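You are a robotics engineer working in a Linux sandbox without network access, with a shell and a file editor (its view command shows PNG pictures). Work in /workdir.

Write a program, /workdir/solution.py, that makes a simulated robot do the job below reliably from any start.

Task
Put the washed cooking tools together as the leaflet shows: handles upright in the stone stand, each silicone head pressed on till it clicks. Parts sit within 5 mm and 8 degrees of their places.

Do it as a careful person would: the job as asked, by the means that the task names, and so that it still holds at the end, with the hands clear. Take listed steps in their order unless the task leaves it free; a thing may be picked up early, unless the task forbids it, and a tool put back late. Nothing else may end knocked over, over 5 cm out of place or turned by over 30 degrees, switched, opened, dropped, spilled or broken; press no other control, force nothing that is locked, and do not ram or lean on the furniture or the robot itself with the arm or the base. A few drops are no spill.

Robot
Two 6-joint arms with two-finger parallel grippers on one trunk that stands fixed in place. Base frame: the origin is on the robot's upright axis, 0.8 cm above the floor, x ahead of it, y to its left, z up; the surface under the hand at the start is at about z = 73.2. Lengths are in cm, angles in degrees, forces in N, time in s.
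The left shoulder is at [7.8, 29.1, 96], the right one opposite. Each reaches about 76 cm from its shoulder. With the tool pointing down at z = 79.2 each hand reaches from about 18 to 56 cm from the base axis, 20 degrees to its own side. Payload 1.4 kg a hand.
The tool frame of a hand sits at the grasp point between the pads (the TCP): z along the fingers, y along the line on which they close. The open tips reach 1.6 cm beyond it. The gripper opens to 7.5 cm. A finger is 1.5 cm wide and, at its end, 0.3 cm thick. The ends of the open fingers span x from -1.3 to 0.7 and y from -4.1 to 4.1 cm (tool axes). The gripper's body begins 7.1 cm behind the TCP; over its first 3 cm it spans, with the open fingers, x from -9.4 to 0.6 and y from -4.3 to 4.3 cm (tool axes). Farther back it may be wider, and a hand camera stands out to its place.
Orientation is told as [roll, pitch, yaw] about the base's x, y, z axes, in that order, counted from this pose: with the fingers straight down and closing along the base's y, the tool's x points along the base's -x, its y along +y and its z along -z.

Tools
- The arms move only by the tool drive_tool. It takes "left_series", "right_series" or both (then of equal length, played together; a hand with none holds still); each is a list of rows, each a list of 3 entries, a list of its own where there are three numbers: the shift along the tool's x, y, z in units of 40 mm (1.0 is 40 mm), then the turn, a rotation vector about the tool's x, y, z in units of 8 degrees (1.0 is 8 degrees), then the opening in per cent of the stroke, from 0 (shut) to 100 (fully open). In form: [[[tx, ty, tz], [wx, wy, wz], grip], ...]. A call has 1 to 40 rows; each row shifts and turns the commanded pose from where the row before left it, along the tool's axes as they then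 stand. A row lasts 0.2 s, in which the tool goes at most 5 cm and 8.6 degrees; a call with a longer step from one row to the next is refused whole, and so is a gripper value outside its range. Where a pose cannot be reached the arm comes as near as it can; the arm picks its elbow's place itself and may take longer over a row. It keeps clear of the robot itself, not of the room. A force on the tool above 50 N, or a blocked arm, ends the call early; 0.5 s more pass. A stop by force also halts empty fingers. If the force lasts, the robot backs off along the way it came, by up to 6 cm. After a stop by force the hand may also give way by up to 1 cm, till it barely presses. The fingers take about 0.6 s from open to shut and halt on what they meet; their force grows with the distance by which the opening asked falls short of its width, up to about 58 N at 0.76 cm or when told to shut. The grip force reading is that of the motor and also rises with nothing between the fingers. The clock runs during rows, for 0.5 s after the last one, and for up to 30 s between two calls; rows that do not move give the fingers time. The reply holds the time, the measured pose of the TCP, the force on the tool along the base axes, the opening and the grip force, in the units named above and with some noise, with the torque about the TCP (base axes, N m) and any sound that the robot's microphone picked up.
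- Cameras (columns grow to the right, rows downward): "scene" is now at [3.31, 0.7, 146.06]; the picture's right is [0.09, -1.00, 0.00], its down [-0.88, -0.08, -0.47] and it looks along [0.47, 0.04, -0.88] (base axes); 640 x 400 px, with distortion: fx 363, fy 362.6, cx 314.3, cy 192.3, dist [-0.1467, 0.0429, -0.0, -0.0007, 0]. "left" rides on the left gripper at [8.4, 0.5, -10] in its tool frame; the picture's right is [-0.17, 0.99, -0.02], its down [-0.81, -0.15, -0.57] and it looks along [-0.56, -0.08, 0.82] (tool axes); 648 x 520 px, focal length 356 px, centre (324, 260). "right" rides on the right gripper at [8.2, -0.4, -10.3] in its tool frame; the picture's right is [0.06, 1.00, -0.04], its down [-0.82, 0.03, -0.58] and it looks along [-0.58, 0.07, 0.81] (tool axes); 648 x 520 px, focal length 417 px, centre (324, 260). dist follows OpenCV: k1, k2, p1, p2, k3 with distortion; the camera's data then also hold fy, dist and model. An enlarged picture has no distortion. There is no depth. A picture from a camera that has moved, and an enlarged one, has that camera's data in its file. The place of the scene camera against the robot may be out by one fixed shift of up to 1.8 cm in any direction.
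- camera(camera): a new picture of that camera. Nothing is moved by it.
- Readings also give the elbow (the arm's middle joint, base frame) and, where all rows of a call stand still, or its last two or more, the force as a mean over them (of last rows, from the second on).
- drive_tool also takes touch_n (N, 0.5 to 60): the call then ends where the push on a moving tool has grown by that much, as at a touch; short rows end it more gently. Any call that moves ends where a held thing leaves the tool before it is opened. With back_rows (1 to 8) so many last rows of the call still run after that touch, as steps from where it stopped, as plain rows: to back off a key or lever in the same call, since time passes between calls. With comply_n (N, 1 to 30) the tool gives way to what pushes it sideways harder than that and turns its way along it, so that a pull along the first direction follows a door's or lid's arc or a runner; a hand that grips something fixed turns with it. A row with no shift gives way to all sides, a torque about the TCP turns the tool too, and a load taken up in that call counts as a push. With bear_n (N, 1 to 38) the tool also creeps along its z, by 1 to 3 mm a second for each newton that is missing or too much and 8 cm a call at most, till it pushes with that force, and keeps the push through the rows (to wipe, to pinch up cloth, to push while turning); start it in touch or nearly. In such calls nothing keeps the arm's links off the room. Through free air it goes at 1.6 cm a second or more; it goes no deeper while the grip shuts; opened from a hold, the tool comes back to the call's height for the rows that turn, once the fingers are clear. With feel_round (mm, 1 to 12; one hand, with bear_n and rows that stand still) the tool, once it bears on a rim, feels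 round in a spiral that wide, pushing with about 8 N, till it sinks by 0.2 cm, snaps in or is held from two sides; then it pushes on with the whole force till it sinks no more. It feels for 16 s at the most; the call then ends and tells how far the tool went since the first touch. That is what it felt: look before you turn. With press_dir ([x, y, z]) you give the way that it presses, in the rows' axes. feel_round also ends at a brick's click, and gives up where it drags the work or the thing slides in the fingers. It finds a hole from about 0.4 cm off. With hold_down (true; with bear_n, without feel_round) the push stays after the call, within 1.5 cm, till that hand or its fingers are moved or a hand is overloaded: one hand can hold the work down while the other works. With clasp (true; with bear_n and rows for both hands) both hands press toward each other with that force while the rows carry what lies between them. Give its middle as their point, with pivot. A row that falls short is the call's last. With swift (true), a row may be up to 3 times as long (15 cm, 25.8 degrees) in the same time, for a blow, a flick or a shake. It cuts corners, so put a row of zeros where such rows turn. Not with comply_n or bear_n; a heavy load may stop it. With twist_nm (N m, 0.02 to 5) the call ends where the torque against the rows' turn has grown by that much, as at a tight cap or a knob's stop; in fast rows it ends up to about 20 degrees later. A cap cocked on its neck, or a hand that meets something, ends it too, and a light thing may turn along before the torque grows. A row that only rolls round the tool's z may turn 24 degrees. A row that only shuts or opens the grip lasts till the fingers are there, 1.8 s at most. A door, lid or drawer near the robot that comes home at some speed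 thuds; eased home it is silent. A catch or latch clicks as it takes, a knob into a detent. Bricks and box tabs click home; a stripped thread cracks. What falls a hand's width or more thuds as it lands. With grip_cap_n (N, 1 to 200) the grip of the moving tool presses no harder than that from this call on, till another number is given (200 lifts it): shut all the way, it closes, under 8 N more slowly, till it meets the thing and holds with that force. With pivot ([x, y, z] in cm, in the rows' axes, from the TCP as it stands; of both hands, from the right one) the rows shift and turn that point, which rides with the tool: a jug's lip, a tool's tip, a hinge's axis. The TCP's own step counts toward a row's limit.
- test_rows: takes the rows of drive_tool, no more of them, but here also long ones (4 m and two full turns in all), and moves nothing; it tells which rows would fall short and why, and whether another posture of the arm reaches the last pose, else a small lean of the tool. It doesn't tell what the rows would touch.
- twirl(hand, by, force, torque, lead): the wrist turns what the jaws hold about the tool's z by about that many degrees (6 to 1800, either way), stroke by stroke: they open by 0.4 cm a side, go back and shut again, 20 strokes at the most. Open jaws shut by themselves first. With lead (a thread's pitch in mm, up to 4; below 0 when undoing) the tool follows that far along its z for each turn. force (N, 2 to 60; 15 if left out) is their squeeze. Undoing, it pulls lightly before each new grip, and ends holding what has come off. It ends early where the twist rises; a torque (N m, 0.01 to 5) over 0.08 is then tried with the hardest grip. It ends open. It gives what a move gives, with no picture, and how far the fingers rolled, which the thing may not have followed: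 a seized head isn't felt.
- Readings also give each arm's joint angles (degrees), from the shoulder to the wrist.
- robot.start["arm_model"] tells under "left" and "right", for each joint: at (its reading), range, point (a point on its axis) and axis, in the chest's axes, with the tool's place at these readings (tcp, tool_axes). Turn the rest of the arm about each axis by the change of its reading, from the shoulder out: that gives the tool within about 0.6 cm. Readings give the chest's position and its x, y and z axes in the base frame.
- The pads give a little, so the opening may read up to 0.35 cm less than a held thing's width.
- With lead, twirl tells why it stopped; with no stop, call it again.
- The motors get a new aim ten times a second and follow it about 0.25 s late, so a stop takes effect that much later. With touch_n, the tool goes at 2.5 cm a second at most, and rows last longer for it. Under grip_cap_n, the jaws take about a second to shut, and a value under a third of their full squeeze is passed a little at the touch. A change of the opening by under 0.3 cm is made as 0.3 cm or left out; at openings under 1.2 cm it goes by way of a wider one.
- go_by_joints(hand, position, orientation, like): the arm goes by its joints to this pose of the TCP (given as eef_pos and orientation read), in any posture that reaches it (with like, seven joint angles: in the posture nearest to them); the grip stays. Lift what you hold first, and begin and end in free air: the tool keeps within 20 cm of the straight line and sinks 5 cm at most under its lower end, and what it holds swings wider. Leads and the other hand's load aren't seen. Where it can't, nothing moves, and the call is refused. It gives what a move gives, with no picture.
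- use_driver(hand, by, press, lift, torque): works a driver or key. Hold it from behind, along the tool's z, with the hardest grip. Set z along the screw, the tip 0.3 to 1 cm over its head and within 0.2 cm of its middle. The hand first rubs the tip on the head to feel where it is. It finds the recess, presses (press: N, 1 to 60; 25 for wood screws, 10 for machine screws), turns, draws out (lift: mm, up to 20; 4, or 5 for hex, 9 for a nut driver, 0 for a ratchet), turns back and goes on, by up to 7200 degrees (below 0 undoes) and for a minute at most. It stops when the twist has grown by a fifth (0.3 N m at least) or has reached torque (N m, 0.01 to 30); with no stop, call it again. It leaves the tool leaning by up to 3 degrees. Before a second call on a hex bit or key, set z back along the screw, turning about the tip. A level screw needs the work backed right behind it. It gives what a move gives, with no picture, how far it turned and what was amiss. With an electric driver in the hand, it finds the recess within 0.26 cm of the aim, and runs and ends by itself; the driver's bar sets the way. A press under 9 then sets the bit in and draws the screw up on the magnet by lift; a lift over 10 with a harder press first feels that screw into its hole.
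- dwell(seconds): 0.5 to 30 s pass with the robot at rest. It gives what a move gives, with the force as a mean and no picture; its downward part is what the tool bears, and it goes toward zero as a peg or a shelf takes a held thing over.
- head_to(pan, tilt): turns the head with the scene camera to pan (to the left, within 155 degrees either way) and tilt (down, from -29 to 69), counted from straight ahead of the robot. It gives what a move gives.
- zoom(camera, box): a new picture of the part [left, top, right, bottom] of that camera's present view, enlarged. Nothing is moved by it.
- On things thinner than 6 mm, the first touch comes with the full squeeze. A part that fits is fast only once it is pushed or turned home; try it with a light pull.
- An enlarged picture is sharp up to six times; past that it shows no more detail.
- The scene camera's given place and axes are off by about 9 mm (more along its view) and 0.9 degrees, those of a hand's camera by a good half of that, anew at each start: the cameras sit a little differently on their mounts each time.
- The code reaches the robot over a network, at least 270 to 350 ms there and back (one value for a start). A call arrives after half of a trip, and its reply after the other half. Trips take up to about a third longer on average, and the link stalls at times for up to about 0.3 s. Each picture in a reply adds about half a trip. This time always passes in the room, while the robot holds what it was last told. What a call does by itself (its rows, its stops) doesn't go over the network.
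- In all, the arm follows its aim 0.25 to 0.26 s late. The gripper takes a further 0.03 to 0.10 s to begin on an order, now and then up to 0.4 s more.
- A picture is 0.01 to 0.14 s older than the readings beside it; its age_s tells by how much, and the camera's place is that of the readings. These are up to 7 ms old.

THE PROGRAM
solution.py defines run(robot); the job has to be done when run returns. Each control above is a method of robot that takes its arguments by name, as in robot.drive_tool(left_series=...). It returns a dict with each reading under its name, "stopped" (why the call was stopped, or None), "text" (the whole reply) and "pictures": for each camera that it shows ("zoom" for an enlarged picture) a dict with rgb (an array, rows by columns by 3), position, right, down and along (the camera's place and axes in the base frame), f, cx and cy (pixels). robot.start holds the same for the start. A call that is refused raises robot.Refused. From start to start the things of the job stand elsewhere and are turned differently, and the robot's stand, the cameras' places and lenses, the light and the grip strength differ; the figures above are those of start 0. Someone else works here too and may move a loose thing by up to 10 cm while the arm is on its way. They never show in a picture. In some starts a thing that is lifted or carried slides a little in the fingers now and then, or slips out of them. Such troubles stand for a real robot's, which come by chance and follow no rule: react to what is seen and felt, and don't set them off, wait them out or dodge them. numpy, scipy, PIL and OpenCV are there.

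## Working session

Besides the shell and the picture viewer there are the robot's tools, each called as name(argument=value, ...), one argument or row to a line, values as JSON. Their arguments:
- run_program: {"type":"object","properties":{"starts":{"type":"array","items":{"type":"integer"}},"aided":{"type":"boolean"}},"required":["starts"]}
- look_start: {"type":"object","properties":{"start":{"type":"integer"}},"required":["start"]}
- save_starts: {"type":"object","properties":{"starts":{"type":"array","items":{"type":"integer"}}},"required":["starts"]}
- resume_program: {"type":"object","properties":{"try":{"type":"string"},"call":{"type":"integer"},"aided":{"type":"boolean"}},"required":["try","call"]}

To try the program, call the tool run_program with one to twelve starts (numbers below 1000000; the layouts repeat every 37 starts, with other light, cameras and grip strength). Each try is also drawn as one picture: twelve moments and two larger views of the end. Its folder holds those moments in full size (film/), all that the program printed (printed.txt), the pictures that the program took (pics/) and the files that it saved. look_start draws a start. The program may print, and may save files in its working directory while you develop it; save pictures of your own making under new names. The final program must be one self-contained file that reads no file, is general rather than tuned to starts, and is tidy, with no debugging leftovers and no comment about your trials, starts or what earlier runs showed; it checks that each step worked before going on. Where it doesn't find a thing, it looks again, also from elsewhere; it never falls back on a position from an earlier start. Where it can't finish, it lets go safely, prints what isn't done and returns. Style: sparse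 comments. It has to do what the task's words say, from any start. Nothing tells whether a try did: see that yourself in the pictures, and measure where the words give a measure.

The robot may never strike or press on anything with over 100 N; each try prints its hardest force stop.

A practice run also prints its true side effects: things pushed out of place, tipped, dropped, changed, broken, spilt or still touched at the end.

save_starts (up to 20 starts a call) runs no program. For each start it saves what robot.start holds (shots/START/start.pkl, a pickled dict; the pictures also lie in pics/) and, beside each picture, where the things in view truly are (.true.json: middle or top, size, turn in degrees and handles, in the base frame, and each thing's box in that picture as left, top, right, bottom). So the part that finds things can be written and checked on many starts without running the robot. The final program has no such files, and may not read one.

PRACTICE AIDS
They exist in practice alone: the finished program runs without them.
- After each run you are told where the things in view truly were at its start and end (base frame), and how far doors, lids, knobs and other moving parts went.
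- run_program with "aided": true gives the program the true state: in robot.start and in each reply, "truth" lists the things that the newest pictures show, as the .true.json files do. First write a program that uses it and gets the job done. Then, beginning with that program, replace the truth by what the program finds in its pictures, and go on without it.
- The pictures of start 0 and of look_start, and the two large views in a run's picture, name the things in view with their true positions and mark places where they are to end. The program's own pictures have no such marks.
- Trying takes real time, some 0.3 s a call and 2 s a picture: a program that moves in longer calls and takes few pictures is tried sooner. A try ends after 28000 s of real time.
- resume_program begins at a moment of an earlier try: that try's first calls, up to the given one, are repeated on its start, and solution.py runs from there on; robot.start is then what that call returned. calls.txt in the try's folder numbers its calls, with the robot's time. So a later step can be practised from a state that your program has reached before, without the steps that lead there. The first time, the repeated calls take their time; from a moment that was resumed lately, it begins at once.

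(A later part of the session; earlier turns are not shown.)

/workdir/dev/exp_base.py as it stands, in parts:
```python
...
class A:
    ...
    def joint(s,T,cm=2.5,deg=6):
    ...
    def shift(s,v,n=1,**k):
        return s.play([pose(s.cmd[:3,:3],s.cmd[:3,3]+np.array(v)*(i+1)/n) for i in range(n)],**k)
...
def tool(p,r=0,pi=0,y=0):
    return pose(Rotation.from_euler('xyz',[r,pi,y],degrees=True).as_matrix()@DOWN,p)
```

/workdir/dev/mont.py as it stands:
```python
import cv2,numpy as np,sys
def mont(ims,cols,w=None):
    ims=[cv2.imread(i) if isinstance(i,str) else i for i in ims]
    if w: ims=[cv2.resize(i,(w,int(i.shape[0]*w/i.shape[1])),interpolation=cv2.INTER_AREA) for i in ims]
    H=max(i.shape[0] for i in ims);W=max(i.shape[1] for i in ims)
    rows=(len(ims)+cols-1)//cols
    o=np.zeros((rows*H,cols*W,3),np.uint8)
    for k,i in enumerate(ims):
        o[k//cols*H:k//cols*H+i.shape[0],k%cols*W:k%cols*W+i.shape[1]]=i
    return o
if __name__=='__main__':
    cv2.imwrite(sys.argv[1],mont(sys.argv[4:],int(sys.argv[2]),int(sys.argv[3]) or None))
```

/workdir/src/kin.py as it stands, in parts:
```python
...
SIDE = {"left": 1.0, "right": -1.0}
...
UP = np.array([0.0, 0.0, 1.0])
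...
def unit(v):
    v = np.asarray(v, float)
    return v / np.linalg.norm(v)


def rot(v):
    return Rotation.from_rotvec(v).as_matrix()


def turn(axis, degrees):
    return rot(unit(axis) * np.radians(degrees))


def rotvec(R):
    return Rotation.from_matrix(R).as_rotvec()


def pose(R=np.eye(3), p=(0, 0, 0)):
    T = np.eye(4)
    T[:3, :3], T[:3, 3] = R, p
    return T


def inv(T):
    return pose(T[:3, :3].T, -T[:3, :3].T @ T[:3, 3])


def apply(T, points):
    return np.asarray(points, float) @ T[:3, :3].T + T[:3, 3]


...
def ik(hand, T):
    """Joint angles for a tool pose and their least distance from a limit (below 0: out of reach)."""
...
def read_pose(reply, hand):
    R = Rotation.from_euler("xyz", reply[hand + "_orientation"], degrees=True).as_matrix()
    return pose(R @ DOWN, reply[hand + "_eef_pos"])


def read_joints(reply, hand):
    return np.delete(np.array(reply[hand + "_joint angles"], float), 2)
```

run_program(
  starts=[5],
  aided=true,
)

```text
start 5: the program ran to its end; ended at 60 s after 50 calls; force stops 0; side effects: none; picture: runs/004_start5/film.png
truly, at the start (base frame, cm): stone utensil stand middle [43.9, 14.2, 75.8], turned 171.0 degrees; beech handle middle [46.3, 56.3, 76.5], turned -96.0 degrees; beech handle middle [41.7, 52.8, 76.4], turned -105.0 degrees; beech handle middle [43.7, 47.0, 76.5], turned -99.0 degrees; beech handle middle [43.5, 41.2, 76.5], turned -92.0 degrees; pink spatula head middle [52.8, -18.2, 79.6], turned 89.0 degrees; green turner head middle [42.8, -11.3, 79.6], turned -93.0 degrees; yellow scraper head middle [47.5, -11.2, 75.5], turned -39.0 degrees; blue brush head middle [37.4, -16.6, 75.1], turned 99.0 degrees; ribbed drying board middle [44.6, 50.2, 74.9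], turned -101.0 degrees; pegged drying board middle [46.9, -15.8, 75.1], turned -93.0 degrees
truly, at the end (base frame, cm): stone utensil stand middle [43.9, 14.2, 75.8], turned 171.0 degrees; beech handle middle [46.3, 56.3, 76.5], turned -96.0 degrees; beech handle middle [41.7, 52.8, 76.4], turned -105.0 degrees; beech handle middle [43.7, 47.0, 76.5], turned -99.0 degrees; beech handle middle [43.5, 41.2, 76.5], turned -92.0 degrees; pink spatula head middle [52.8, -18.2, 79.6], turned 89.0 degrees; green turner head middle [42.8, -11.3, 79.6], turned -93.0 degrees; yellow scraper head middle [47.5, -11.2, 75.5], turned -39.0 degrees; blue brush head middle [37.4, -16.6, 75.1], turned 99.0 degrees; pegged drying board middle [46.9, -15.8, 75.1], turned -93.0 degrees; ribbed drying board middle [44.6, 50.2, 74.9], turned -101.0 degrees; leaflet middle [83.5, 9.9, 87.1], turned -71.0 degrees
0.07 -0.03] dq [-0.   -0.06  0.11 -0.3  -0.27 -0.2 ] F [-4.7, 1.1, -1.8] 
2+1 34.8 p [38.03 24.9  92.3 ] dp [ 0.03 -0.1  -0.1 ] dq [ 0.04  0.01  0.21 -0.35 -0.28 -0.16] F [-1.2, 0.1, -0.6] 
2+1 35.8 p [38.09 24.9  92.59] dp [ 0.09 -0.1  -0.01] dq [ 0.04  0.01 -0.02 -0.22 -0.27 -0.16] F [-2.5, 0.8, -1.5] 
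2+1 36.8 p [38.06 24.95 92.67] dp [ 0.06 -0.05 -0.13] dq [-0.01  0.17  0.07 -0.26 -0.2  -0.11] F [-0.5, -0.6, -1.6] 
2+1 37.9 p [37.99 24.91 92.87] dp [-0.01 -0.09 -0.13] dq [ 0.08  0.03  0.26 -0.32 -0.2  -0.12] F [0.1, 0.6, -2.4] 
2+1 38.9 p [38.1  24.91 93.03] dp [ 0.1  -0.09 -0.17] dq [ 0.06  0.18  0.12 -0.43 -0.18 -0.14] F [0.1, 0.4, -1.4] 
2-1 39.9 p [38.03 24.97 92.97] dp [ 0.03 -0.03 -0.03] dq [-0.04  0.06 -0.02 -0.07 -0.2  -0.14] F [3.1, -0.2, 0.2] 
2-1 40.9 p [38.   24.92 92.85] dp [-0.   -0.08  0.05] dq [ 0.04  0.08 -0.21  0.2  -0.21 -0.06] F [2.8, -0.4, 1.1] 
2-1 41.9 p [37.98 24.95 92.68] dp [-0.02 -0.05  0.08] dq [-0.    0.02 -0.19  0.24 -0.21 -0.1 ] F [1.7, -0.1, 1.9] 
2-1 43.0 p [37.99 24.95 92.49] dp [-0.01 -0.05  0.09] dq [ 0.   -0.06 -0.12  0.16 -0.2  -0.1 ] F [1.1, -0.8, 1.3] 
2-1 44.0 p [37.95 24.96 92.29] dp [-0.05 -0.04  0.09] dq [-0.01 -0.15  0.01  0.12 -0.2  -0.11] F [1.7, -0.2, 0.8] 
2-1 45.0 p [37.99 24.91 92.1 ] dp [-0.01 -0.09  0.1 ] dq [ 0.08 -0.15 -0.04  0.06 -0.18 -0.12] F [-1.7, 1.3, 0.8] 
 49.6 p [41.95 18.04 91.86] dp [-0.05  0.04 -0.14] dq [ 0.05  0.02  0.09 -0.09  0.41  0.55] F [2.9, 0.7, 0.1] 
still 51.1 p [41.94 18.04 91.86] dp [-0.06  0.04 -0.14] dq [ 0.04  0.11 -0.04  0.19  0.38  0.35] F [3.6, 0.4, -0.8] 
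up 52.1 p [42.03 18.03 92.76] dp [ 0.03  0.03 -0.24] dq [ 0.09  0.11  0.25 -0.58  0.46  0.4 ] F [2.3, -0.4, -1.8] 
up 53.1 p [42.   18.02 93.76] dp [-0.    0.02 -0.24] dq [ 0.11 -0.02  0.43 -0.72  0.47  0.37] F [-0.1, -0.5, -2.5] 
up 54.1 p [41.99 18.03 94.72] dp [-0.01  0.03 -0.28] dq [ 0.09 -0.    0.49 -0.74  0.46  0.36] F [0.0, -0.5, -2.0] 
up 55.1 p [42.07 18.11 95.75] dp [ 0.07  0.11 -0.25] dq [-0.05  0.22  0.1  -0.29  0.42  0.12] F [-0.4, -0.3, -2.1] 
dn 56.2 p [42.01 18.13 95.01] dp [0.01 0.13 0.01] dq [-0.08 -0.07 -0.17  0.35  0.41  0.04] F [-0.3, -0.1, 1.8] 
dn 57.2 p [42.04 18.12 94.03] dp [0.04 0.12 0.03] dq [-0.06 -0.08 -0.2   0.31  0.42  0.04] F [-0.2, -0.2, 2.1] 
dn 58.2 p [42.03 18.1  93.07] dp [0.03 0.1  0.07] dq [-0.03 -0.12 -0.26  0.47  0.41 -0.18] F [-1.1, -0.3, 1.3] 
dn 59.2 p [41.97 18.12 92.01] dp [-0.03  0.12  0.01] dq [-0.07 -0.11 -0.14  0.51  0.38 -0.17] F [1.0, 0.8, 0.8] 
40.98111939430237
```

```bash
cd /workdir; cat runs/004*/printed.txt
```

```text
/workdir/runs/004_start5 2 True
 3.9 p [37.92 24.91 92.13] dp [-0.08 -0.09  0.13] dq [ 0.06 -0.23  0.02  0.17 -0.3  -0.24] F [-4.8, 0.5, -0.6] 
time_s: 3.9
left_eef_pos: [37.92, 24.91, 92.13]
left_orientation: [-0.3, 0.0, -0.3]
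left_contact_force: [-4.8, 0.5, -0.6]
left_moment: [-0.04, -0.02, -0.04]
left_gripper_width: 7.49
left_gripper_force: 0.0
left_joint angles: [7.9, 21.8, 0.0, 91.8, 66.3, 89.7, 7.6]
left_elbow: [17.71, 28.4, 120.51]
right_eef_pos: [30.49, -38.14, 97.04]
right_orientation: [-0.3, 0.3, -0.2]
right_contact_force: [-0.6, 0.4, 0.0]
right_moment: [-0.01, -0.03, 0.02]
right_gripper_width: 7.49
right_gripper_force: 0.1
right_joint angles: [-15.6, 6.4, 0.0, 100.1, 73.8, 90.3, -15.4]
right_elbow: [10.69, -31.29, 122.2]
left joints allow a turn about the tool's z of: [130.0, -110.0]
chest position: [-0.01, 0.01, 96.0]
chest axes: [[1.0, 0.0, 0.0], [0.0, 1.0, 0.0], [0.0, 0.0, 1.0]]
head pan, tilt: [19.4, 64.9] dict_keys([]) 2.677994728088379
still 5.3 p [37.93 24.9  92.13] dp [-0.07 -0.1   0.13] dq [ 0.07 -0.2  -0.02  0.18 -0.3  -0.23] F [-3.3, 0.9, -0.9] 
dwell 8.1 p [37.93 24.9  92.13] dp [-0.07 -0.1   0.13] dq [ 0.07 -0.2  -0.02  0.18 -0.3  -0.23] F [-4.3, 1.0, -1.3] 
0+1 9.1 p [38.14 24.93 92.06] dp [-0.06 -0.07  0.06] dq [ 0.01 -0.16  0.09  0.03 -0.3  -0.19] F [-5.3, 0.8, -0.9] 
0+1 10.2 p [38.42 24.9  92.08] dp [ 0.02 -0.1   0.08] dq [ 0.05 -0.18  0.03 -0.09 -0.27 -0.15] F [-4.4, 0.5, -1.6] 
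0+1 11.2 p [38.6  24.88 92.03] dp [-0.   -0.12  0.03] dq [ 0.09 -0.2   0.17 -0.22 -0.27 -0.11] F [-3.8, -1.0, -0.7] 
0+1 12.2 p [38.83 24.84 92.04] dp [ 0.03 -0.16  0.04] dq [ 0.14 -0.22  0.17 -0.29 -0.26 -0.06] F [-4.4, -0.1, -1.0] 
0+1 13.2 p [39.04 24.84 92.04] dp [ 0.04 -0.16  0.04] dq [ 0.14 -0.2   0.14 -0.28 -0.26 -0.06] F [-3.5, 0.5, -0.3] 
0+1 14.3 p [39.33 24.85 92.08] dp [ 0.13 -0.15  0.08] dq [ 0.1  -0.11 -0.09 -0.23 -0.24  0.  ] F [1.8, -0.6, 1.2] 
0-1 15.4 p [39.05 24.85 91.95] dp [ 0.05 -0.15 -0.05] dq [ 0.14  0.15 -0.1  -0.08 -0.2   0.04] F [4.9, -0.8, 0.5] 
0-1 16.4 p [38.82 24.9  91.91] dp [ 0.02 -0.1  -0.09] dq [ 0.06  0.27 -0.15  0.05 -0.22 -0.04] F [4.4, -0.7, 0.8] 
0-1 17.4 p [38.55 24.92 91.94] dp [-0.05 -0.08 -0.06] dq [ 0.04  0.2  -0.09  0.16 -0.24 -0.06] F [4.2, -0.4, -0.7] 
0-1 18.4 p [38.39 24.89 91.93] dp [-0.01 -0.11 -0.07] dq [ 0.09  0.21 -0.09  0.06 -0.22 -0.11] F [4.3, -0.1, -0.2] 
0-1 19.4 p [38.16 24.93 91.92] dp [-0.04 -0.07 -0.08] dq [ 0.04  0.13  0.03  0.01 -0.22 -0.16] F [4.5, -0.4, 0.8] 
0-1 20.4 p [37.94 24.89 91.95] dp [-0.06 -0.11 -0.05] dq [ 0.1   0.18 -0.09  0.17 -0.24 -0.1 ] F [5.1, -0.9, 0.1] 
1+1 21.4 p [37.92 25.04 91.97] dp [-0.08 -0.16 -0.03] dq [ 0.16  0.05  0.04  0.09 -0.22  0.16] F [3.8, -1.2, 0.7] 
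1+1 22.5 p [37.98 25.28 91.96] dp [-0.02 -0.12 -0.04] dq [ 0.05  0.16 -0.1   0.11 -0.22  0.35] F [-2.2, 0.0, -1.8] 
1+1 23.6 p [38.02 25.42 92.  ] dp [ 0.02 -0.18  0.  ] dq [ 0.14  0.16 -0.2   0.12 -0.21  0.44] F [1.7, -0.2, -0.5] 
1+1 24.6 p [37.97 25.65 91.99] dp [-0.03 -0.15 -0.01] dq [ 0.11  0.04 -0.02  0.05 -0.21  0.41] F [4.3, -1.9, 0.7] 
1+1 25.6 p [38.   25.8  91.95] dp [-0.   -0.2  -0.05] dq [ 0.18  0.13 -0.05 -0.   -0.21  0.48] F [2.1, 0.2, 0.1] 
1+1 26.6 p [37.98 26.06 91.98] dp [-0.02 -0.14 -0.02] dq [ 0.09  0.06 -0.03  0.04 -0.21  0.39] F [0.8, -1.2, -0.6] 
1-1 27.6 p [38.02 25.94 91.96] dp [ 0.02 -0.06 -0.04] dq [-0.02  0.15 -0.09  0.02 -0.21  0.08] F [-0.8, 0.3, -0.1] 
1-1 28.6 p [38.   25.72 91.97] dp [-0.   -0.08 -0.03] dq [ 0.06  0.02  0.05 -0.09 -0.2  -0.14] F [1.5, 0.6, 0.3] 
1-1 29.7 p [37.99 25.54 91.96] dp [-0.01 -0.06 -0.04] dq [ 0.04 -0.01  0.1  -0.12 -0.2  -0.26] F [0.7, -0.4, 0.7] 
1-1 30.7 p [38.01 25.37 92.  ] dp [ 0.01 -0.03  0.  ] dq [-0.01  0.01 -0.02 -0.02 -0.2  -0.31] F [-4.8, 0.8, -1.1] 
1-1 31.7 p [38.02 25.18 92.03] dp [ 0.02 -0.02  0.03] dq [-0.02 -0.07  0.02 -0.07 -0.19 -0.32] F [-2.8, 0.8, -0.7] 
1-1 32.7 p [38.03 24.95 92.02] dp [ 0.03 -0.05  0.02] dq [-0.03 -0.05  0.01 -0.1  -0.28 -0.23] F [-4.3, 1.4, -0.2] 
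2+1 33.7 p [38.06 24.93 92.17] dp [ 0.06 -0.07 -0.03] dq [-0.   -0.06  0.11 -0.3  -0.27 -0.2 ] F [-4.7, 1.1, -1.8] 
2+1 34.8 p [38.03 24.9  92.3 ] dp [ 0.03 -0.1  -0.1 ] dq [ 0.04  0.01  0.21 -0.35 -0.28 -0.16] F [-1.2, 0.1, -0.6] 
2+1 35.8 p [38.09 24.9  92.59] dp [ 0.09 -0.1  -0.01] dq [ 0.04  0.01 -0.02 -0.22 -0.27 -0.16] F [-2.5, 0.8, -1.5] 
2+1 36.8 p [38.06 24.95 92.67] dp [ 0.06 -0.05 -0.13] dq [-0.01  0.17  0.07 -0.26 -0.2  -0.11] F [-0.5, -0.6, -1.6] 
2+1 37.9 p [37.99 24.91 92.87] dp [-0.01 -0.09 -0.13] dq [ 0.08  0.03  0.26 -0.32 -0.2  -0.12] F [0.1, 0.6, -2.4] 
2+1 38.9 p [38.1  24.91 93.03] dp [ 0.1  -0.09 -0.17] dq [ 0.06  0.18  0.12 -0.43 -0.18 -0.14] F [0.1, 0.4, -1.4] 
2-1 39.9 p [38.03 24.97 92.97] dp [ 0.03 -0.03 -0.03] dq [-0.04  0.06 -0.02 -0.07 -0.2  -0.14] F [3.1, -0.2, 0.2] 
2-1 40.9 p [38.   24.92 92.85] dp [-0.   -0.08  0.05] dq [ 0.04  0.08 -0.21  0.2  -0.21 -0.06] F [2.8, -0.4, 1.1] 
2-1 41.9 p [37.98 24.95 92.68] dp [-0.02 -0.05  0.08] dq [-0.    0.02 -0.19  0.24 -0.21 -0.1 ] F [1.7, -0.1, 1.9] 
2-1 43.0 p [37.99 24.95 92.49] dp [-0.01 -0.05  0.09] dq [ 0.   -0.06 -0.12  0.16 -0.2  -0.1 ] F [1.1, -0.8, 1.3] 
2-1 44.0 p [37.95 24.96 92.29] dp [-0.05 -0.04  0.09] dq [-0.01 -0.15  0.01  0.12 -0.2  -0.11] F [1.7, -0.2, 0.8] 
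2-1 45.0 p [37.99 24.91 92.1 ] dp [-0.01 -0.09  0.1 ] dq [ 0.08 -0.15 -0.04  0.06 -0.18 -0.12] F [-1.7, 1.3, 0.8] 
 49.6 p [41.95 18.04 91.86] dp [-0.05  0.04 -0.14] dq [ 0.05  0.02  0.09 -0.09  0.41  0.55] F [2.9, 0.7, 0.1] 
still 51.1 p [41.94 18.04 91.86] dp [-0.06  0.04 -0.14] dq [ 0.04  0.11 -0.04  0.19  0.38  0.35] F [3.6, 0.4, -0.8] 
up 52.1 p [42.03 18.03 92.76] dp [ 0.03  0.03 -0.24] dq [ 0.09  0.11  0.25 -0.58  0.46  0.4 ] F [2.3, -0.4, -1.8] 
up 53.1 p [42.   18.02 93.76] dp [-0.    0.02 -0.24] dq [ 0.11 -0.02  0.43 -0.72  0.47  0.37] F [-0.1, -0.5, -2.5] 
up 54.1 p [41.99 18.03 94.72] dp [-0.01  0.03 -0.28] dq [ 0.09 -0.    0.49 -0.74  0.46  0.36] F [0.0, -0.5, -2.0] 
up 55.1 p [42.07 18.11 95.75] dp [ 0.07  0.11 -0.25] dq [-0.05  0.22  0.1  -0.29  0.42  0.12] F [-0.4, -0.3, -2.1] 
dn 56.2 p [42.01 18.13 95.01] dp [0.01 0.13 0.01] dq [-0.08 -0.07 -0.17  0.35  0.41  0.04] F [-0.3, -0.1, 1.8] 
dn 57.2 p [42.04 18.12 94.03] dp [0.04 0.12 0.03] dq [-0.06 -0.08 -0.2   0.31  0.42  0.04] F [-0.2, -0.2, 2.1] 
dn 58.2 p [42.03 18.1  93.07] dp [0.03 0.1  0.07] dq [-0.03 -0.12 -0.26  0.47  0.41 -0.18] F [-1.1, -0.3, 1.3] 
dn 59.2 p [41.97 18.12 92.01] dp [-0.03  0.12  0.01] dq [-0.07 -0.11 -0.14  0.51  0.38 -0.17] F [1.0, 0.8, 0.8] 
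40.98111939430237
```

```bash
cd /workdir; cat >> dev/exp_base.py <<'E'
LOG=[]
def keep(r,tag):
    LOG.append((tag,{k:v for k,v in r.items() if k!='text'}));return r
def dump():
    pickle.dump(LOG,open('log.pkl','wb'))
def campose(p): 
    u,_,v=np.linalg.svd(np.column_stack([p['right'],p['down'],p['along']]))
    return pose(u@v,p['position'])
def proj(p,X):
    c=apply(inv(campose(p)),np.atleast_2d(X));x=c[:,:2]/c[:,2:]
    if 'dist' in p:
        r2=(x*x).sum(1,keepdims=True);x=x*(1+p['dist'][0]*r2+p['dist'][1]*r2*r2)
    return x*p['f']+[p['cx'],p['cy']]
def zoomat(robot,cam,p,X,half):
    u=proj(p,X)[0];w=half*p['f']/apply(inv(campose(p)),X)[2];h=w*p['rgb'].shape[0]/p['rgb'].shape[1]
    H,W=p['rgb'].shape[:2]
    return robot.zoom(camera=cam,box=[float(max(0,u[0]-w)),float(max(0,u[1]-h)),float(min(W,u[0]+w)),float(min(H,u[1]+h))])
E
cat > dev/e2.py <<'E'
def run(robot):
    keep(robot.start,'start')
    th={t['name'].split()[0]:t for t in robot.start['truth']}
    S=np.array(th['stone']['centre']);sc=robot.start['pictures']['scene']
    arms={h:A(robot,h) for h in SIDE}
    park={h:tool([24,42*SIDE[h],99],y=20*SIDE[h]) for h in SIDE}
    for h in SIDE: arms[h].joint(park[h])
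    keep(robot.camera(camera='scene'),'scene')
    keep(zoomat(robot,'scene',sc,S,24),'stand')
    rng=np.random.default_rng(1)
    for h in SIDE:
        a=arms[h];E=inv(read_pose(robot.start,h))@campose(robot.start['pictures'][h])
        for g in [0,30,60,100]:
            a.g=g;a.shift([0,0,0]);keep(robot.camera(camera=h),'fing')
        n=0
        while n<16:
            T=tool(S+[rng.uniform(-18,8),SIDE[h]*rng.uniform(-12,18),rng.uniform(16,28)],rng.uniform(-25,25),rng.uniform(-25,30),rng.uniform(-150,150))
            if ik(h,T)[1]<4: continue
            C=T@E;c=apply(inv(C),S)
            if abs(c[0]/c[2])>0.25 or not -0.45<c[1]/c[2]<-0.12 or T[0,3]>52: continue
            a.joint(T);a.shift([0,0,0],2);keep(robot.camera(camera=h),'cal');LOG[-1][1]['cmd']=a.cmd;n+=1
        if h=='left':
            for T in [tool([40,0,100],0,-80,-60),tool([40,0,100],0,-80,-60)@pose(turn(UP,-50)),tool([40,0,100],0,-80,-60)@pose(turn(UP,40)),tool([40,0,100],0,-80,-60)@pose(turn(UP,110))]:
                a.joint(T);a.shift([0,0,0],2)
                keep(zoomat(robot,'scene',sc,apply(T,[0,0,-9]),22),'grip')
                keep(zoomat(robot,'scene',sc,apply(T,[-1,0,-2]),10),'grip')
        a.joint(park[h])
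    dump()
E
cat src/kin.py dev/exp_base.py dev/e2.py > solution.py
```

```text
(no output)
```

run_program(
  starts=[0,1,2],
  aided=true,
)

```text
start 0: the program ran to its end; ended at 253 s after 134 calls; force stops 0; side effects: none; picture: runs/005_start0/film.png
truly, at the start (base frame, cm): stone utensil stand middle [50.0, -0.1, 75.3], turned -101.0 degrees; beech handle middle [39.7, 44.1, 76.1], turned -56.0 degrees; beech handle middle [44.1, 39.5, 76.1], turned -74.0 degrees; beech handle middle [45.6, 35.3, 76.1], turned -71.0 degrees; beech handle middle [45.8, 29.0, 76.1], turned -84.0 degrees; pink spatula head middle [40.9, -42.5, 79.4], turned 56.0 degrees; green turner head middle [38.4, -28.4, 79.5], turned -114.0 degrees; yellow scraper head middle [40.0, -38.7, 75.0], turned 124.0 degrees; blue brush head middle [35.5, -21.1, 74.6], turned -86.0 degrees; pegged drying board middle [40.7, -34.5, 74.6], turned -114.0 degrees; ribbed drying board middle [44.2, 37.6, 74.3], turned -67.0 degrees; leaflet middle [70.9, 0.9, 86.4], turned -84.0 degrees
truly, at the end (base frame, cm): stone utensil stand middle [50.0, -0.1, 75.3], turned -101.0 degrees; beech handle middle [39.7, 44.1, 76.1], turned -56.0 degrees; beech handle middle [44.1, 39.5, 76.1], turned -74.0 degrees; beech handle middle [45.6, 35.3, 76.1], turned -71.0 degrees; beech handle middle [45.8, 29.0, 76.1], turned -84.0 degrees; pink spatula head middle [40.9, -42.5, 79.4], turned 56.0 degrees; green turner head middle [38.4, -28.4, 79.5], turned -114.0 degrees; yellow scraper head middle [40.0, -38.7, 75.0], turned 124.0 degrees; blue brush head middle [35.5, -21.1, 74.6], turned -86.0 degrees; pegged drying board middle [40.7, -34.5, 74.6], turned -114.0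 degrees; ribbed drying board middle [44.2, 37.6, 74.3], turned -67.0 degrees

start 1: the program ran to its end; ended at 238 s after 134 calls; force stops 0; side effects: none; picture: runs/005_start1/film.png
truly, at the start (base frame, cm): stone utensil stand middle [48.0, -1.0, 76.5], turned -52.0 degrees; beech handle middle [47.0, 45.5, 77.2], turned 78.0 degrees; beech handle middle [46.1, 41.2, 77.2], turned 78.0 degrees; beech handle middle [45.2, 36.9, 77.2], turned 78.0 degrees; beech handle middle [44.7, 31.2, 77.2], turned -88.0 degrees; pink spatula head middle [51.8, -29.9, 80.2], turned 95.0 degrees; green turner head middle [42.7, -22.3, 80.2], turned -85.0 degrees; yellow scraper head middle [57.7, -28.8, 75.8], turned -67.0 degrees; blue brush head middle [48.0, -34.1, 76.3], turned 164.0 degrees; ribbed drying board middle [46.2, 38.8, 75.6], turned -102.0 degrees; pegged drying board middle [47.3, -26.1, 75.8], turned -85.0 degrees
truly, at the end (base frame, cm): stone utensil stand middle [48.0, -1.0, 76.5], turned -52.0 degrees; beech handle middle [47.0, 45.5, 77.2], turned 78.0 degrees; beech handle middle [46.1, 41.2, 77.2], turned 78.0 degrees; beech handle middle [45.2, 36.9, 77.2], turned 78.0 degrees; beech handle middle [44.7, 31.2, 77.2], turned -88.0 degrees; pink spatula head middle [51.8, -29.9, 80.2], turned 95.0 degrees; green turner head middle [42.7, -22.3, 80.2], turned -85.0 degrees; yellow scraper head middle [57.7, -28.8, 75.8], turned -67.0 degrees; blue brush head middle [48.0, -34.1, 76.3], turned 164.0 degrees; ribbed drying board middle [46.2, 38.8, 75.6], turned -102.0 degrees; pegged drying board middle [47.3, -26.1, 75.8], turned -85.0 degrees

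start 2: the program ran to its end; ended at 238 s after 134 calls; force stops 0; side effects: none; picture: runs/005_start2/film.png
truly, at the start (base frame, cm): stone utensil stand middle [42.8, 6.5, 75.6], turned 171.0 degrees; beech handle middle [46.1, 42.5, 76.3], turned -93.0 degrees; beech handle middle [44.5, 37.2, 76.3], turned -96.0 degrees; beech handle middle [44.1, 31.9, 76.3], turned -92.0 degrees; beech handle middle [43.2, 27.0, 76.3], turned -98.0 degrees; pink spatula head middle [52.0, -27.2, 79.7], turned 118.0 degrees; green turner head middle [38.8, -24.0, 79.7], turned -65.0 degrees; yellow scraper head middle [45.9, -17.0, 75.3], turned 92.0 degrees; blue brush head middle [46.6, -30.2, 75.5], turned 177.0 degrees; pegged drying board middle [44.8, -26.3, 74.9], turned -65.0 degrees; ribbed drying board middle [44.6, 34.8, 74.6], turned -96.0 degrees
truly, at the end (base frame, cm): stone utensil stand middle [42.8, 6.5, 75.6], turned 171.0 degrees; beech handle middle [46.1, 42.5, 76.3], turned -93.0 degrees; beech handle middle [44.5, 37.2, 76.3], turned -96.0 degrees; beech handle middle [44.1, 31.9, 76.3], turned -92.0 degrees; beech handle middle [43.2, 27.0, 76.3], turned -98.0 degrees; pink spatula head middle [52.0, -27.2, 79.7], turned 118.0 degrees; green turner head middle [38.8, -24.0, 79.7], turned -65.0 degrees; yellow scraper head middle [45.9, -17.0, 75.3], turned 92.0 degrees; blue brush head middle [46.6, -30.2, 75.5], turned 177.0 degrees; ribbed drying board middle [44.6, 34.8, 74.6], turned -96.0 degrees; pegged drying board middle [44.8, -26.3, 74.9], turned -65.0 degrees
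```

```bash
cd /workdir; df -h . | tail -1; python3 - <<'E'
import pickle,sys,cv2;sys.path.insert(0,'dev')
from mont import mont
L=pickle.load(open('runs/005_start0/log.pkl','rb'))
g=lambda tag:[list(r['pictures'].values())[0]['rgb'][...,::-1] for t,r in L if t==tag]
cv2.imwrite('view/a.png',mont(g('grip'),2))
cv2.imwrite('view/b.png',mont(g('fing')[:4]+g('cal')[:4]+g('fing')[4:],4,400))
E
```

```text
/dev/vda        252G  1.7G   80G   3% /
```

View /workdir/view/a.png

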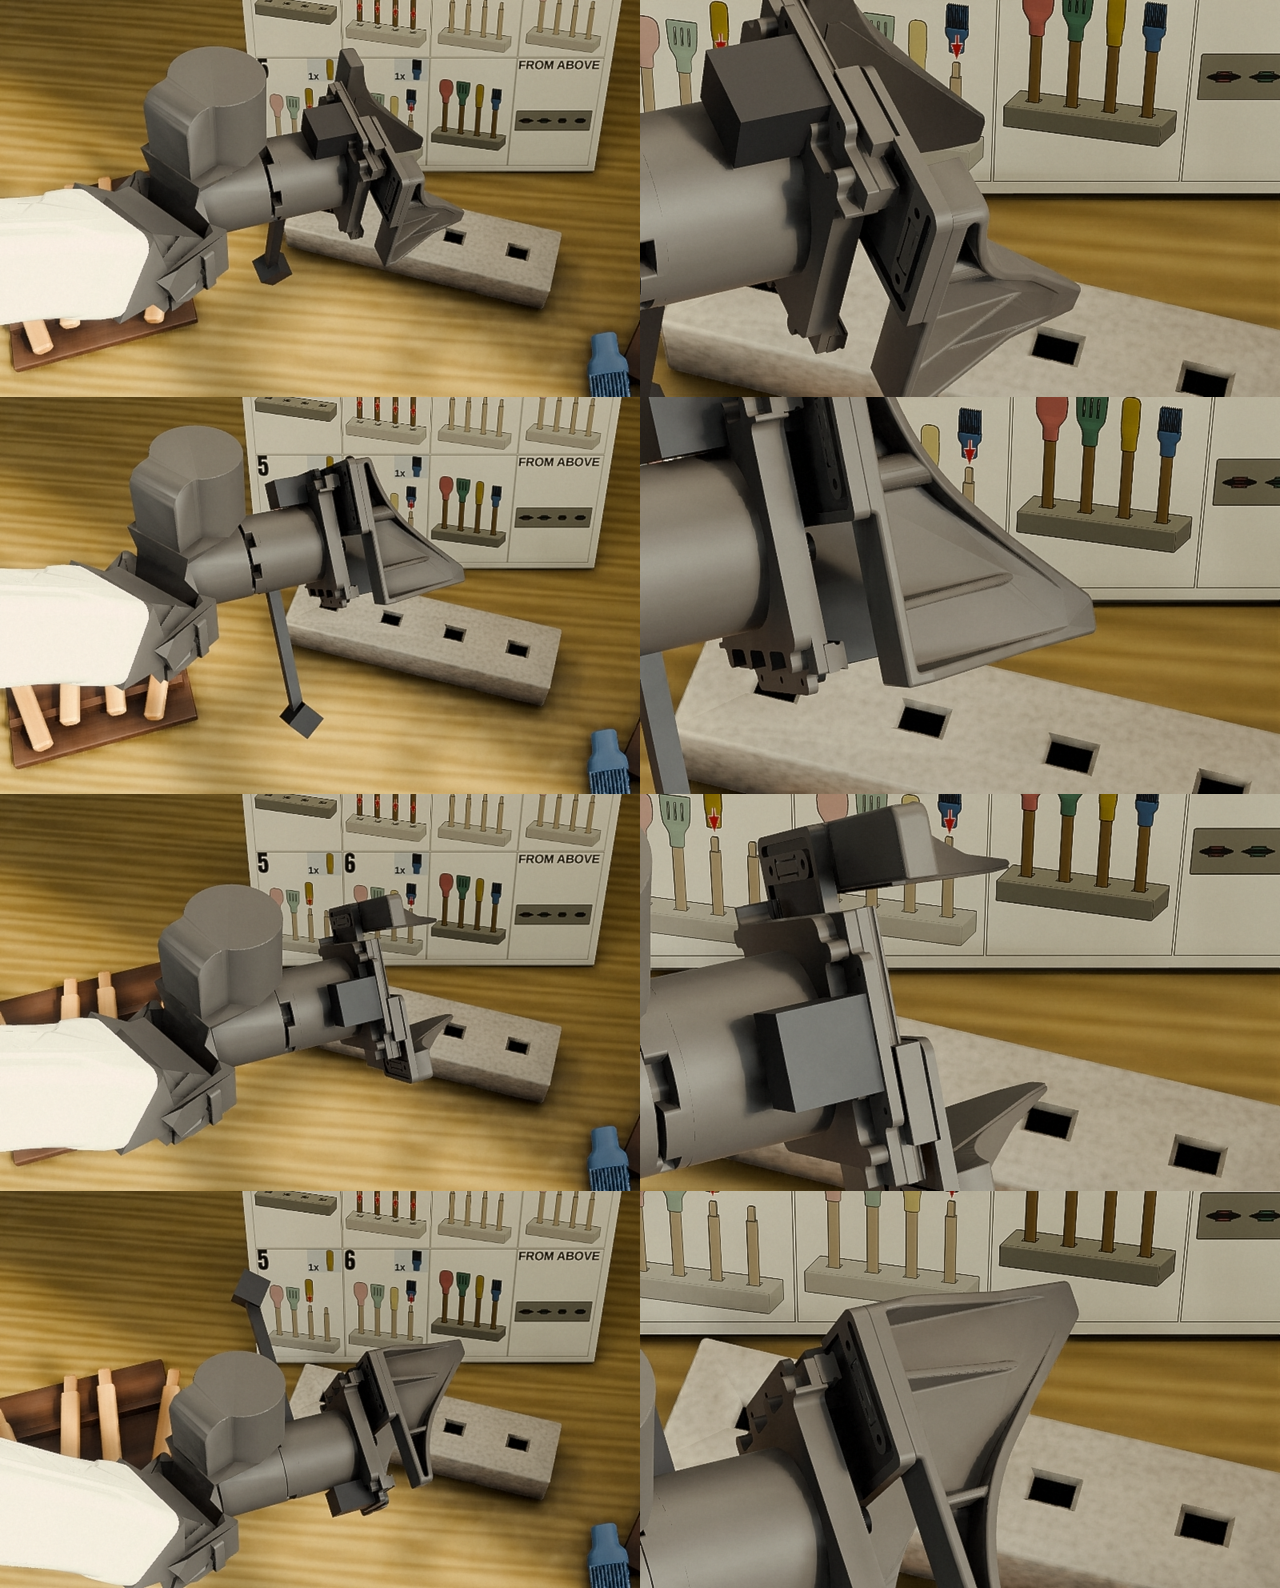

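View /workdir/view/b.png

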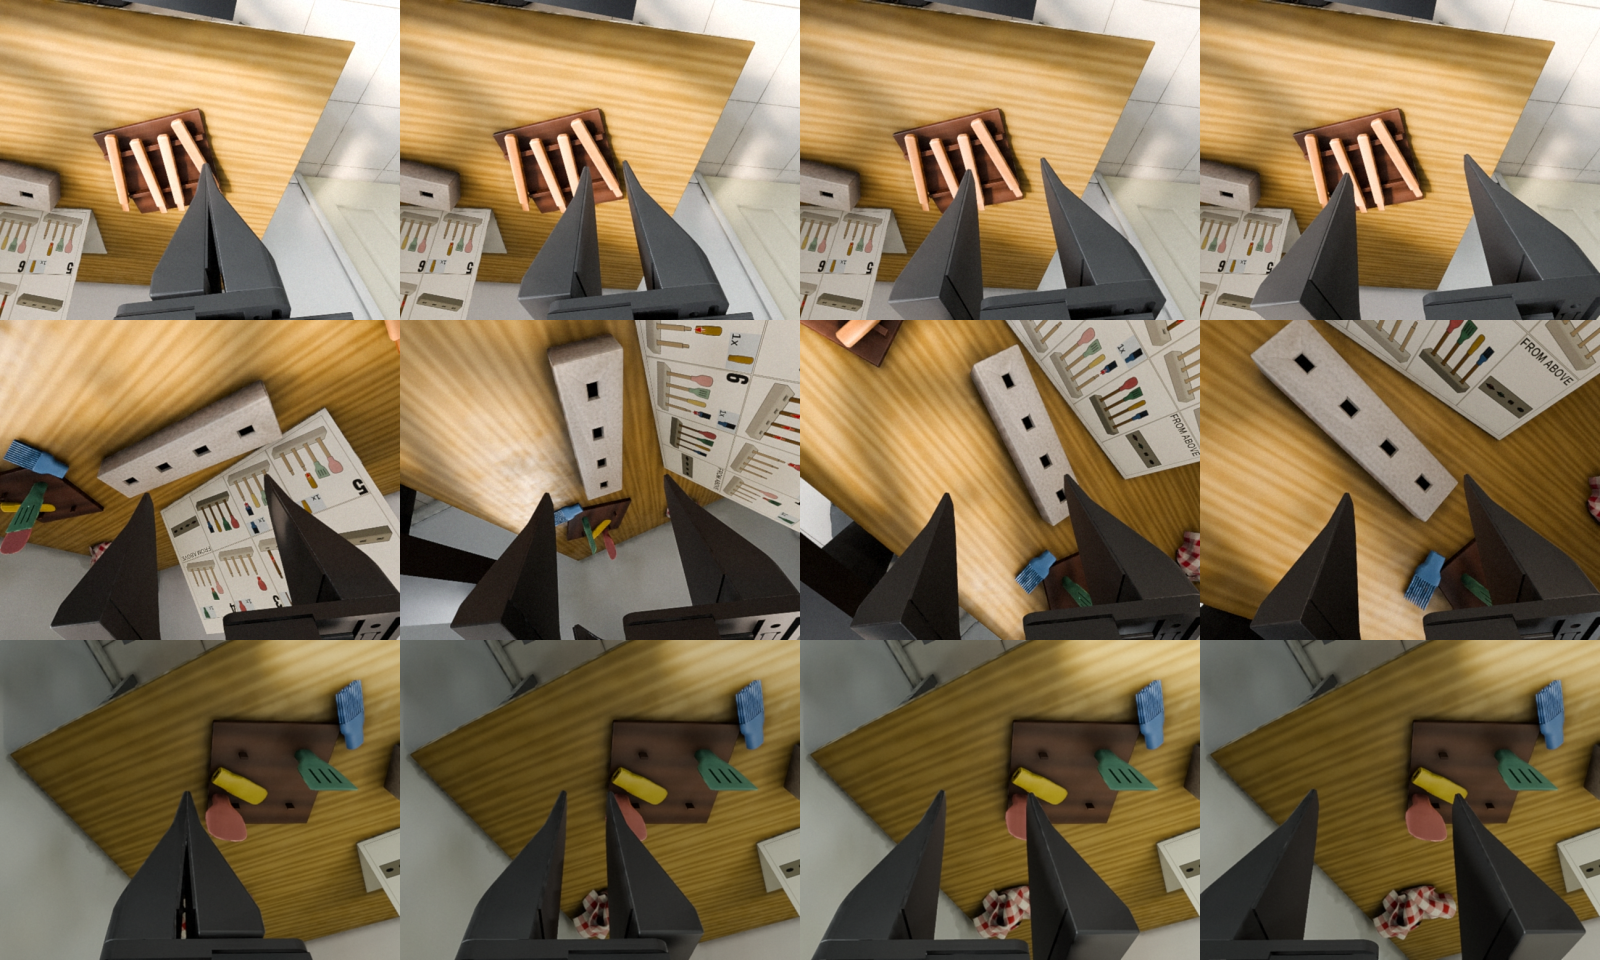

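```bash
cd /workdir; cat > dev/reach.py <<'E'
import sys,json;sys.path.insert(0,'src')
from kin import *
def things(s):
    th={}
    for c in ['scene','left','right']:
        for t in json.load(open(f'shots/{s}/pics/000_{c}.true.json'))['things']: th[(t['name'],tuple(t['centre']))]=t
    return list(th.values())
def grasp(az,t,camup,g):
    # tool in the part frame (x width, y thickness, z axis); az: where the hand comes from
    n=np.array([np.cos(np.radians(az)),np.sin(np.radians(az)),0]);c,s=np.cos(np.radians(t)),np.sin(np.radians(t))
    z=-n*c-UP*s;x=(UP*c-n*s)*(1 if camup else -1)
    return pose(np.column_stack([x,np.cross(z,x),z]),[0,0,g])
if __name__=='__main__':
  for s in range(20):
    S=[t for t in things(s) if 'stone' in t['name']][0];k=S['size'][0]/30.4
    TS=pose(turn(UP,S['yaw']),S['centre'][:2]+[S['foot_top_z'][0]])
    o=f"{s:2d} {S['centre'][:2]} {(S['yaw']+90)%180-90:4.0f} ".ljust(24)
    for name,h,zs,g,azs,ts in [('hL','left',[1,6],10,[90,-90],[25]),('hL0','left',[1,6],11,[90,-90],[0]),('hR','right',[1,6],10,[90,-90],[25]),('wR','right',[17,22],1.5,[90,-90],[25]),('wL','left',[17,22],1.5,[90,-90],[25]),('tR','right',[17,22],4,[0,180],[60])]:
        o+=' '+name+':'
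        for hx in [-10.8,-3.6,3.6,10.8]:
            r=''
            for up in [0,1]:
                m=max(min(ik(h,TS@pose(p=[hx*k,0,z*k])@grasp(az,t,up,g))[1] for z in zs) for az in azs for t in ts)
                r+=('du'[up] if m>3 else '.')
            o+=r+' '
    print(o)
E
python3 dev/reach.py
```

```text
 0 [50.0, -0.1]   79     hL:d. d. d. d.  hL0:.. .. d. d.  hR:d. d. d. d.  wR:d. d. d. d.  wL:d. d. d. d.  tR:.. .. d. du 
 1 [48.0, -1.0]  -52     hL:du du .. ..  hL0:.. .. .. ..  hR:d. d. d. d.  wR:d. d. d. d.  wL:du du .. ..  tR:.. .. .. .. 
 2 [42.8, 6.5]   -9      hL:du du du du  hL0:.. .. .. ..  hR:d. d. d. d.  wR:d. d. d. d.  wL:du du du du  tR:.. .. .u du 
 3 [44.3, 7.9]   25      hL:d. d. d. d.  hL0:.. .. .. d.  hR:du du .. ..  wR:du du .. ..  wL:d. d. d. d.  tR:d. d. .. .. 
 4 [48.3, 9.3]  -35      hL:du du .. ..  hL0:.. .. .. ..  hR:d. d. d. d.  wR:d. d. d. d.  wL:.u .. .. ..  tR:.. .. .. .. 
 5 [43.9, 14.2]   -9     hL:.. du du du  hL0:.. .. .. ..  hR:d. d. d. d.  wR:d. d. d. d.  wL:.. du du du  tR:.. .. .. .. 
 6 [43.6, 13.3]   74     hL:d. d. d. d.  hL0:.. .. .. ..  hR:du du .. ..  wR:du du .. ..  wL:d. d. d. d.  tR:d. .. .. .. 
 7 [45.3, -2.0]   24     hL:d. d. d. d.  hL0:.. .. d. d.  hR:du du .. ..  wR:du .u .. ..  wL:d. d. d. d.  tR:d. d. d. .. 
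 8 [50.2, -0.3]  -19     hL:.. .. du du  hL0:.. .. .. ..  hR:d. d. d. d.  wR:d. d. d. d.  wL:.. .. du du  tR:.. .. .u du 
 9 [59.3, -2.5]   72     hL:d. d. d. d.  hL0:d. d. d. d.  hR:d. d. d. ..  wR:d. d. d. ..  wL:d. d. d. d.  tR:.. .. .. .. 
10 [36.8, -12.4]  -78    hL:du du du ..  hL0:d. d. d. ..  hR:d. d. d. d.  wR:d. d. d. d.  wL:du du .u ..  tR:du du du .. 
11 [52.0, -14.2]   15    hL:d. d. d. ..  hL0:d. d. d. d.  hR:.u .. .. ..  wR:.. .. .. ..  wL:d. d. d. ..  tR:d. d. d. .. 
12 [54.2, 11.7]  -55     hL:d. d. d. ..  hL0:.. d. d. d.  hR:d. d. d. d.  wR:d. d. d. d.  wL:d. d. d. ..  tR:.. .. .. .. 
13 [47.7, -7.6]  -34     hL:du .. .. ..  hL0:.. .. .. ..  hR:d. d. d. d.  wR:d. d. d. d.  wL:.. .. .. ..  tR:.u du .u .. 
14 [50.8, 7.2]  -34      hL:.. .. .. du  hL0:.. .. .. ..  hR:d. d. d. d.  wR:d. d. d. d.  wL:.. .. .. ..  tR:.. .. .. .. 
15 [40.6, 6.0]   88      hL:d. d. d. d.  hL0:d. .. .. ..  hR:d. d. d. d.  wR:d. d. d. d.  wL:d. d. d. d.  tR:d. d. .. .. 
16 [47.3, 4.5]  -42      hL:du du .. ..  hL0:.. .. .. ..  hR:d. d. d. d.  wR:d. d. d. d.  wL:du .. .. ..  tR:.. .. .. .. 
17 [42.1, 2.8]  -30      hL:.u du .. ..  hL0:.. .. .. ..  hR:d. d. d. d.  wR:d. d. d. d.  wL:.. .. .. ..  tR:.. .. .. .. 
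18 [43.1, -7.1]   44     hL:d. d. d. d.  hL0:d. d. d. d.  hR:du du du ..  wR:du du .. ..  wL:d. d. d. d.  tR:d. d. d. d. 
19 [43.3, 0.2]   13      hL:d. d. d. d.  hL0:.. .. d. d.  hR:du du du du  wR:du du du .u  wL:d. d. d. d.  tR:d. d. d. .. 
```

```bash
cd /workdir; cat > dev/cal0.py <<'E'
import sys,pickle,itertools;sys.path[:0]=['src','dev']
from kin import *
exec(open('dev/exp_base.py').read())
from mont import mont
from scipy.optimize import least_squares
def rbox(L,W,H,r):
    pts=[]
    for sx,sy,sz in itertools.product([-1,1],repeat=3):
        c=np.array([sx*(L/2-r),sy*(W/2-r),-H/2+sz*(H/2-r)])
        for d in [(1,0,0),(0,1,0),(0,0,1),(1,1,0),(1,0,1),(0,1,1),(1,1,1)]: pts.append(c+r*unit(np.array(d)*[sx,sy,sz]))
    return np.array(pts)
def verts(g):
    r,pitch,a,b,c,d=g
    V=[rbox(30,8,4.2,r)]
    for i in range(4):
        for e,z in [(c,0),(0,-d)]:
            V.append([[pitch*(i-1.5)+sx*(a+e),sy*(b+e),z] for sx,sy in [(-1,-1),(1,-1),(1,1),(-1,1)]])
    return np.vstack(V)
def pr(p,T,X):
    c=apply(T,X);return c[:,:2]/c[:,2:]*p['f']+[p['cx']-.5,p['cy']-.5]
def blobs(rgb,size):
    g=cv2.GaussianBlur(rgb.astype(np.float32).mean(2),(0,0),0.8);k=int(size)|1
    bg=cv2.morphologyEx(g,cv2.MORPH_CLOSE,np.ones((k,k)))
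    n,lab,st,ce=cv2.connectedComponentsWithStats((g<0.4*bg).astype(np.uint8))
    return np.array([ce[i] for i in range(1,n) if st[i,4]>size*size/60 and max(st[i,2:4])<size and st[i,4]>0.35*st[i,2]*st[i,3]])
def measure(p,T,V,L):
    U=pr(p,T,V);out=[]
    polys=[(cv2.convexHull(U[:56].astype(np.float32),returnPoints=False).ravel(),None)]
    for i in range(4):
        a=56+8*i+np.arange(4);polys+=[(a,a+4),(a+4,a)]
    for idx,other in polys:
        cen=U[idx].mean(0)
        for a,b in zip(idx,np.roll(idx,-1)):
            l=np.linalg.norm(U[a]-U[b]);t=(U[b]-U[a])/l;n=np.array([t[1],-t[0]]);n*=np.sign(n@(U[a]-cen))
            for w in ([.3,.43,.57,.7] if other is not None else (np.arange(int(l/10))+.5)/max(1,int(l/10))):
                u=pr(p,T,V[[a]]*(1-w)+V[[b]]*w)[0]
                if other is not None and cv2.pointPolygonTest(U[other].astype(np.float32),tuple(u),False)<0: continue
                out.append([a,b,w,*u,*n,other is not None])
    o=np.array(out);u,n=o[:,3:5],o[:,5:7];t=n[:,::-1]*[1,-1]
    d=np.arange(-L-2,L+2.1,.5);im=p['rgb'].astype(np.float32)
    pf=sum(cv2.remap(im,(u[:,None]+d[:,None]*n[:,None]+k*t[:,None]).astype(np.float32),None,cv2.INTER_LINEAR,borderMode=cv2.BORDER_REPLICATE) for k in[-1.5,0,1.5])/3
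    gr=np.linalg.norm(pf[:,4:]-pf[:,:-4],axis=2);d=d[2:-2]
    j=np.clip((gr*np.exp(-.5*(d/L)**2)).argmax(1),1,len(d)-2);i=np.arange(len(j))
    j=np.clip(j+(gr[i,j+1]>gr[i,j])-(gr[i,j-1]>gr[i,j]).astype(int),1,len(d)-2)
    off=d[j]+.25*np.clip((gr[i,j+1]-gr[i,j-1])/(2*gr[i,j]-gr[i,j+1]-gr[i,j-1]+1e-6),-1,1)
    ok=(gr[i,j]>10)&(u>3).all(1)&(u<np.array(im.shape[1::-1])-4).all(1)
    return o[ok,0].astype(int),o[ok,1].astype(int),o[ok,2:3],(u+off[:,None]*n)[ok],n[ok],o[ok,7]
def res(p,T,V,m):
    a,b,w,u,n,h=m
    return ((pr(p,T,V[a]*(1-w)+V[b]*w)-u)*n).sum(1)
def dT(x): return pose(rot(x[3:]),x[:3])
if __name__=='__main__':
    G=np.array([.25,7.1,1.0,.65,.15,.3]);items=[]
    for s in range(3):
        Lg=pickle.load(open(f'runs/005_start{s}/log.pkl','rb'))
        S=Lg[0][1]['truth'][0];k=S['size'][0]/30;TS=pose(turn(UP,S['yaw']),S['centre'][:2]+[S['foot_top_z'][0]+4.2*k])
        for tag,r in Lg:
            if tag not in('cal','stand'):continue
            cam,p=list(r['pictures'].items())[0];T=inv(campose(p))@TS
            Hc=np.array([[7.1*(i-1.5),0,-.2] for i in range(4)])*k;U=pr(p,T,Hc);B=blobs(p['rgb'],4.5*p['f']/T[2,3])
            best=min(((np.minimum(np.linalg.norm((U+b-u)[:,None]-B,axis=2).min(1),15).sum()+.05*np.linalg.norm(b-u),tuple(b-u)) for b in B for u in U))
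            D=np.linalg.norm((U+best[1])[:,None]-B,axis=2);ok=D.min(1)<12;M=B[D.argmin(1)]
            x=least_squares(lambda x:np.r_[(pr(p,dT(x)@T,Hc)-M)[ok].ravel(),x/[1,1,1,.05,.05,.05]],np.zeros(6)).x;T=dT(x)@T
            items.append(dict(s=s,cam=cam,p=p,T=T,k=k,TS=TS,r=r))
    for L in [10,6,4,3,3,2,2,2,2]:
        V=verts(G)
        for it in items:
            it['m']=measure(it['p'],it['T'],V*it['k'],L)
            o=least_squares(lambda x:res(it['p'],it['T']@dT(x),V*it['k'],it['m']),np.zeros(6),loss='cauchy',f_scale=L/4,x_scale=[1,1,1,.1,.1,.1]);it['T']=it['T']@dT(o.x);it['e']=np.median(abs(o.fun))
        if L<=3:
            def f(g):
                V=verts(g);return np.concatenate([res(it['p'],it['T'],V*it['k'],it['m']) for it in items])
            G=least_squares(f,G,loss='cauchy',f_scale=.5).x;print(np.round(G,3).tolist())
    print(np.array([it['e'] for it in items]))
    pickle.dump((G,items),open('dev/cal0.pkl','wb'))
    for it in items[:33]:
        E=inv(campose(it['p']))@it['TS']@inv(it['T'])
        if it['cam']!='zoom':
            Tt=read_pose(it['r'],it['cam']);X=inv(Tt)@campose(it['p']);E=X@E@inv(X)
            print(it['cam'],read_joints(it['r'],it['cam']).round(),E[:3,3],np.degrees(rotvec(E[:3,:3])))
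E
python3 dev/cal0.py
```

```text
[0.281, 7.169, 0.975, 0.632, 0.162, 0.279]
[0.295, 7.183, 0.976, 0.627, 0.168, 0.276]
[0.297, 7.188, 0.977, 0.626, 0.171, 0.278]
[0.297, 7.19, 0.977, 0.626, 0.174, 0.282]
[0.296, 7.192, 0.977, 0.626, 0.177, 0.285]
[0.295, 7.193, 0.977, 0.626, 0.179, 0.288]
[0.13 0.17 0.21 0.15 0.09 0.13 0.13 0.15 0.11 0.08 0.11 0.12 0.13 0.12 0.13 0.27 0.19 0.14 0.06 0.17 0.09 0.11 0.11 0.11 0.11 0.12 0.11 0.1  0.13 0.1  0.11 0.08 0.1
 0.13 0.17 0.13 0.14 0.14 0.2  0.17 0.13 0.18 0.14 0.16 0.14 0.15 0.17 0.19 0.18 0.16 0.08 0.12 0.1  0.08 0.12 0.11 0.1  0.11 0.12 0.08 0.13 0.1  0.1  0.11 0.1  0.12
 0.11 0.13 0.18 0.14 0.12 0.08 0.1  0.09 0.06 0.13 0.13 0.08 0.13 0.08 0.11 0.07 0.15 0.14 0.14 0.13 0.14 0.21 0.17 0.16 0.12 0.1  0.17 0.13 0.16 0.13 0.13 0.11 0.13]Traceback (most recent call last):
  File "/workdir/dev/cal0.py", line 79, in <module>
    Tt=read_pose(it['r'],it['cam']);X=inv(Tt)@campose(it['p']);E=X@E@inv(X)
  File "/workdir/src/kin.py", line 88, in read_pose
    R = Rotation.from_euler("xyz", reply[hand + "_orientation"], degrees=True).as_matrix()
                                   ~~~~~^^^^^^^^^^^^^^^^^^^^^^^
KeyError: 'left_orientation'
```

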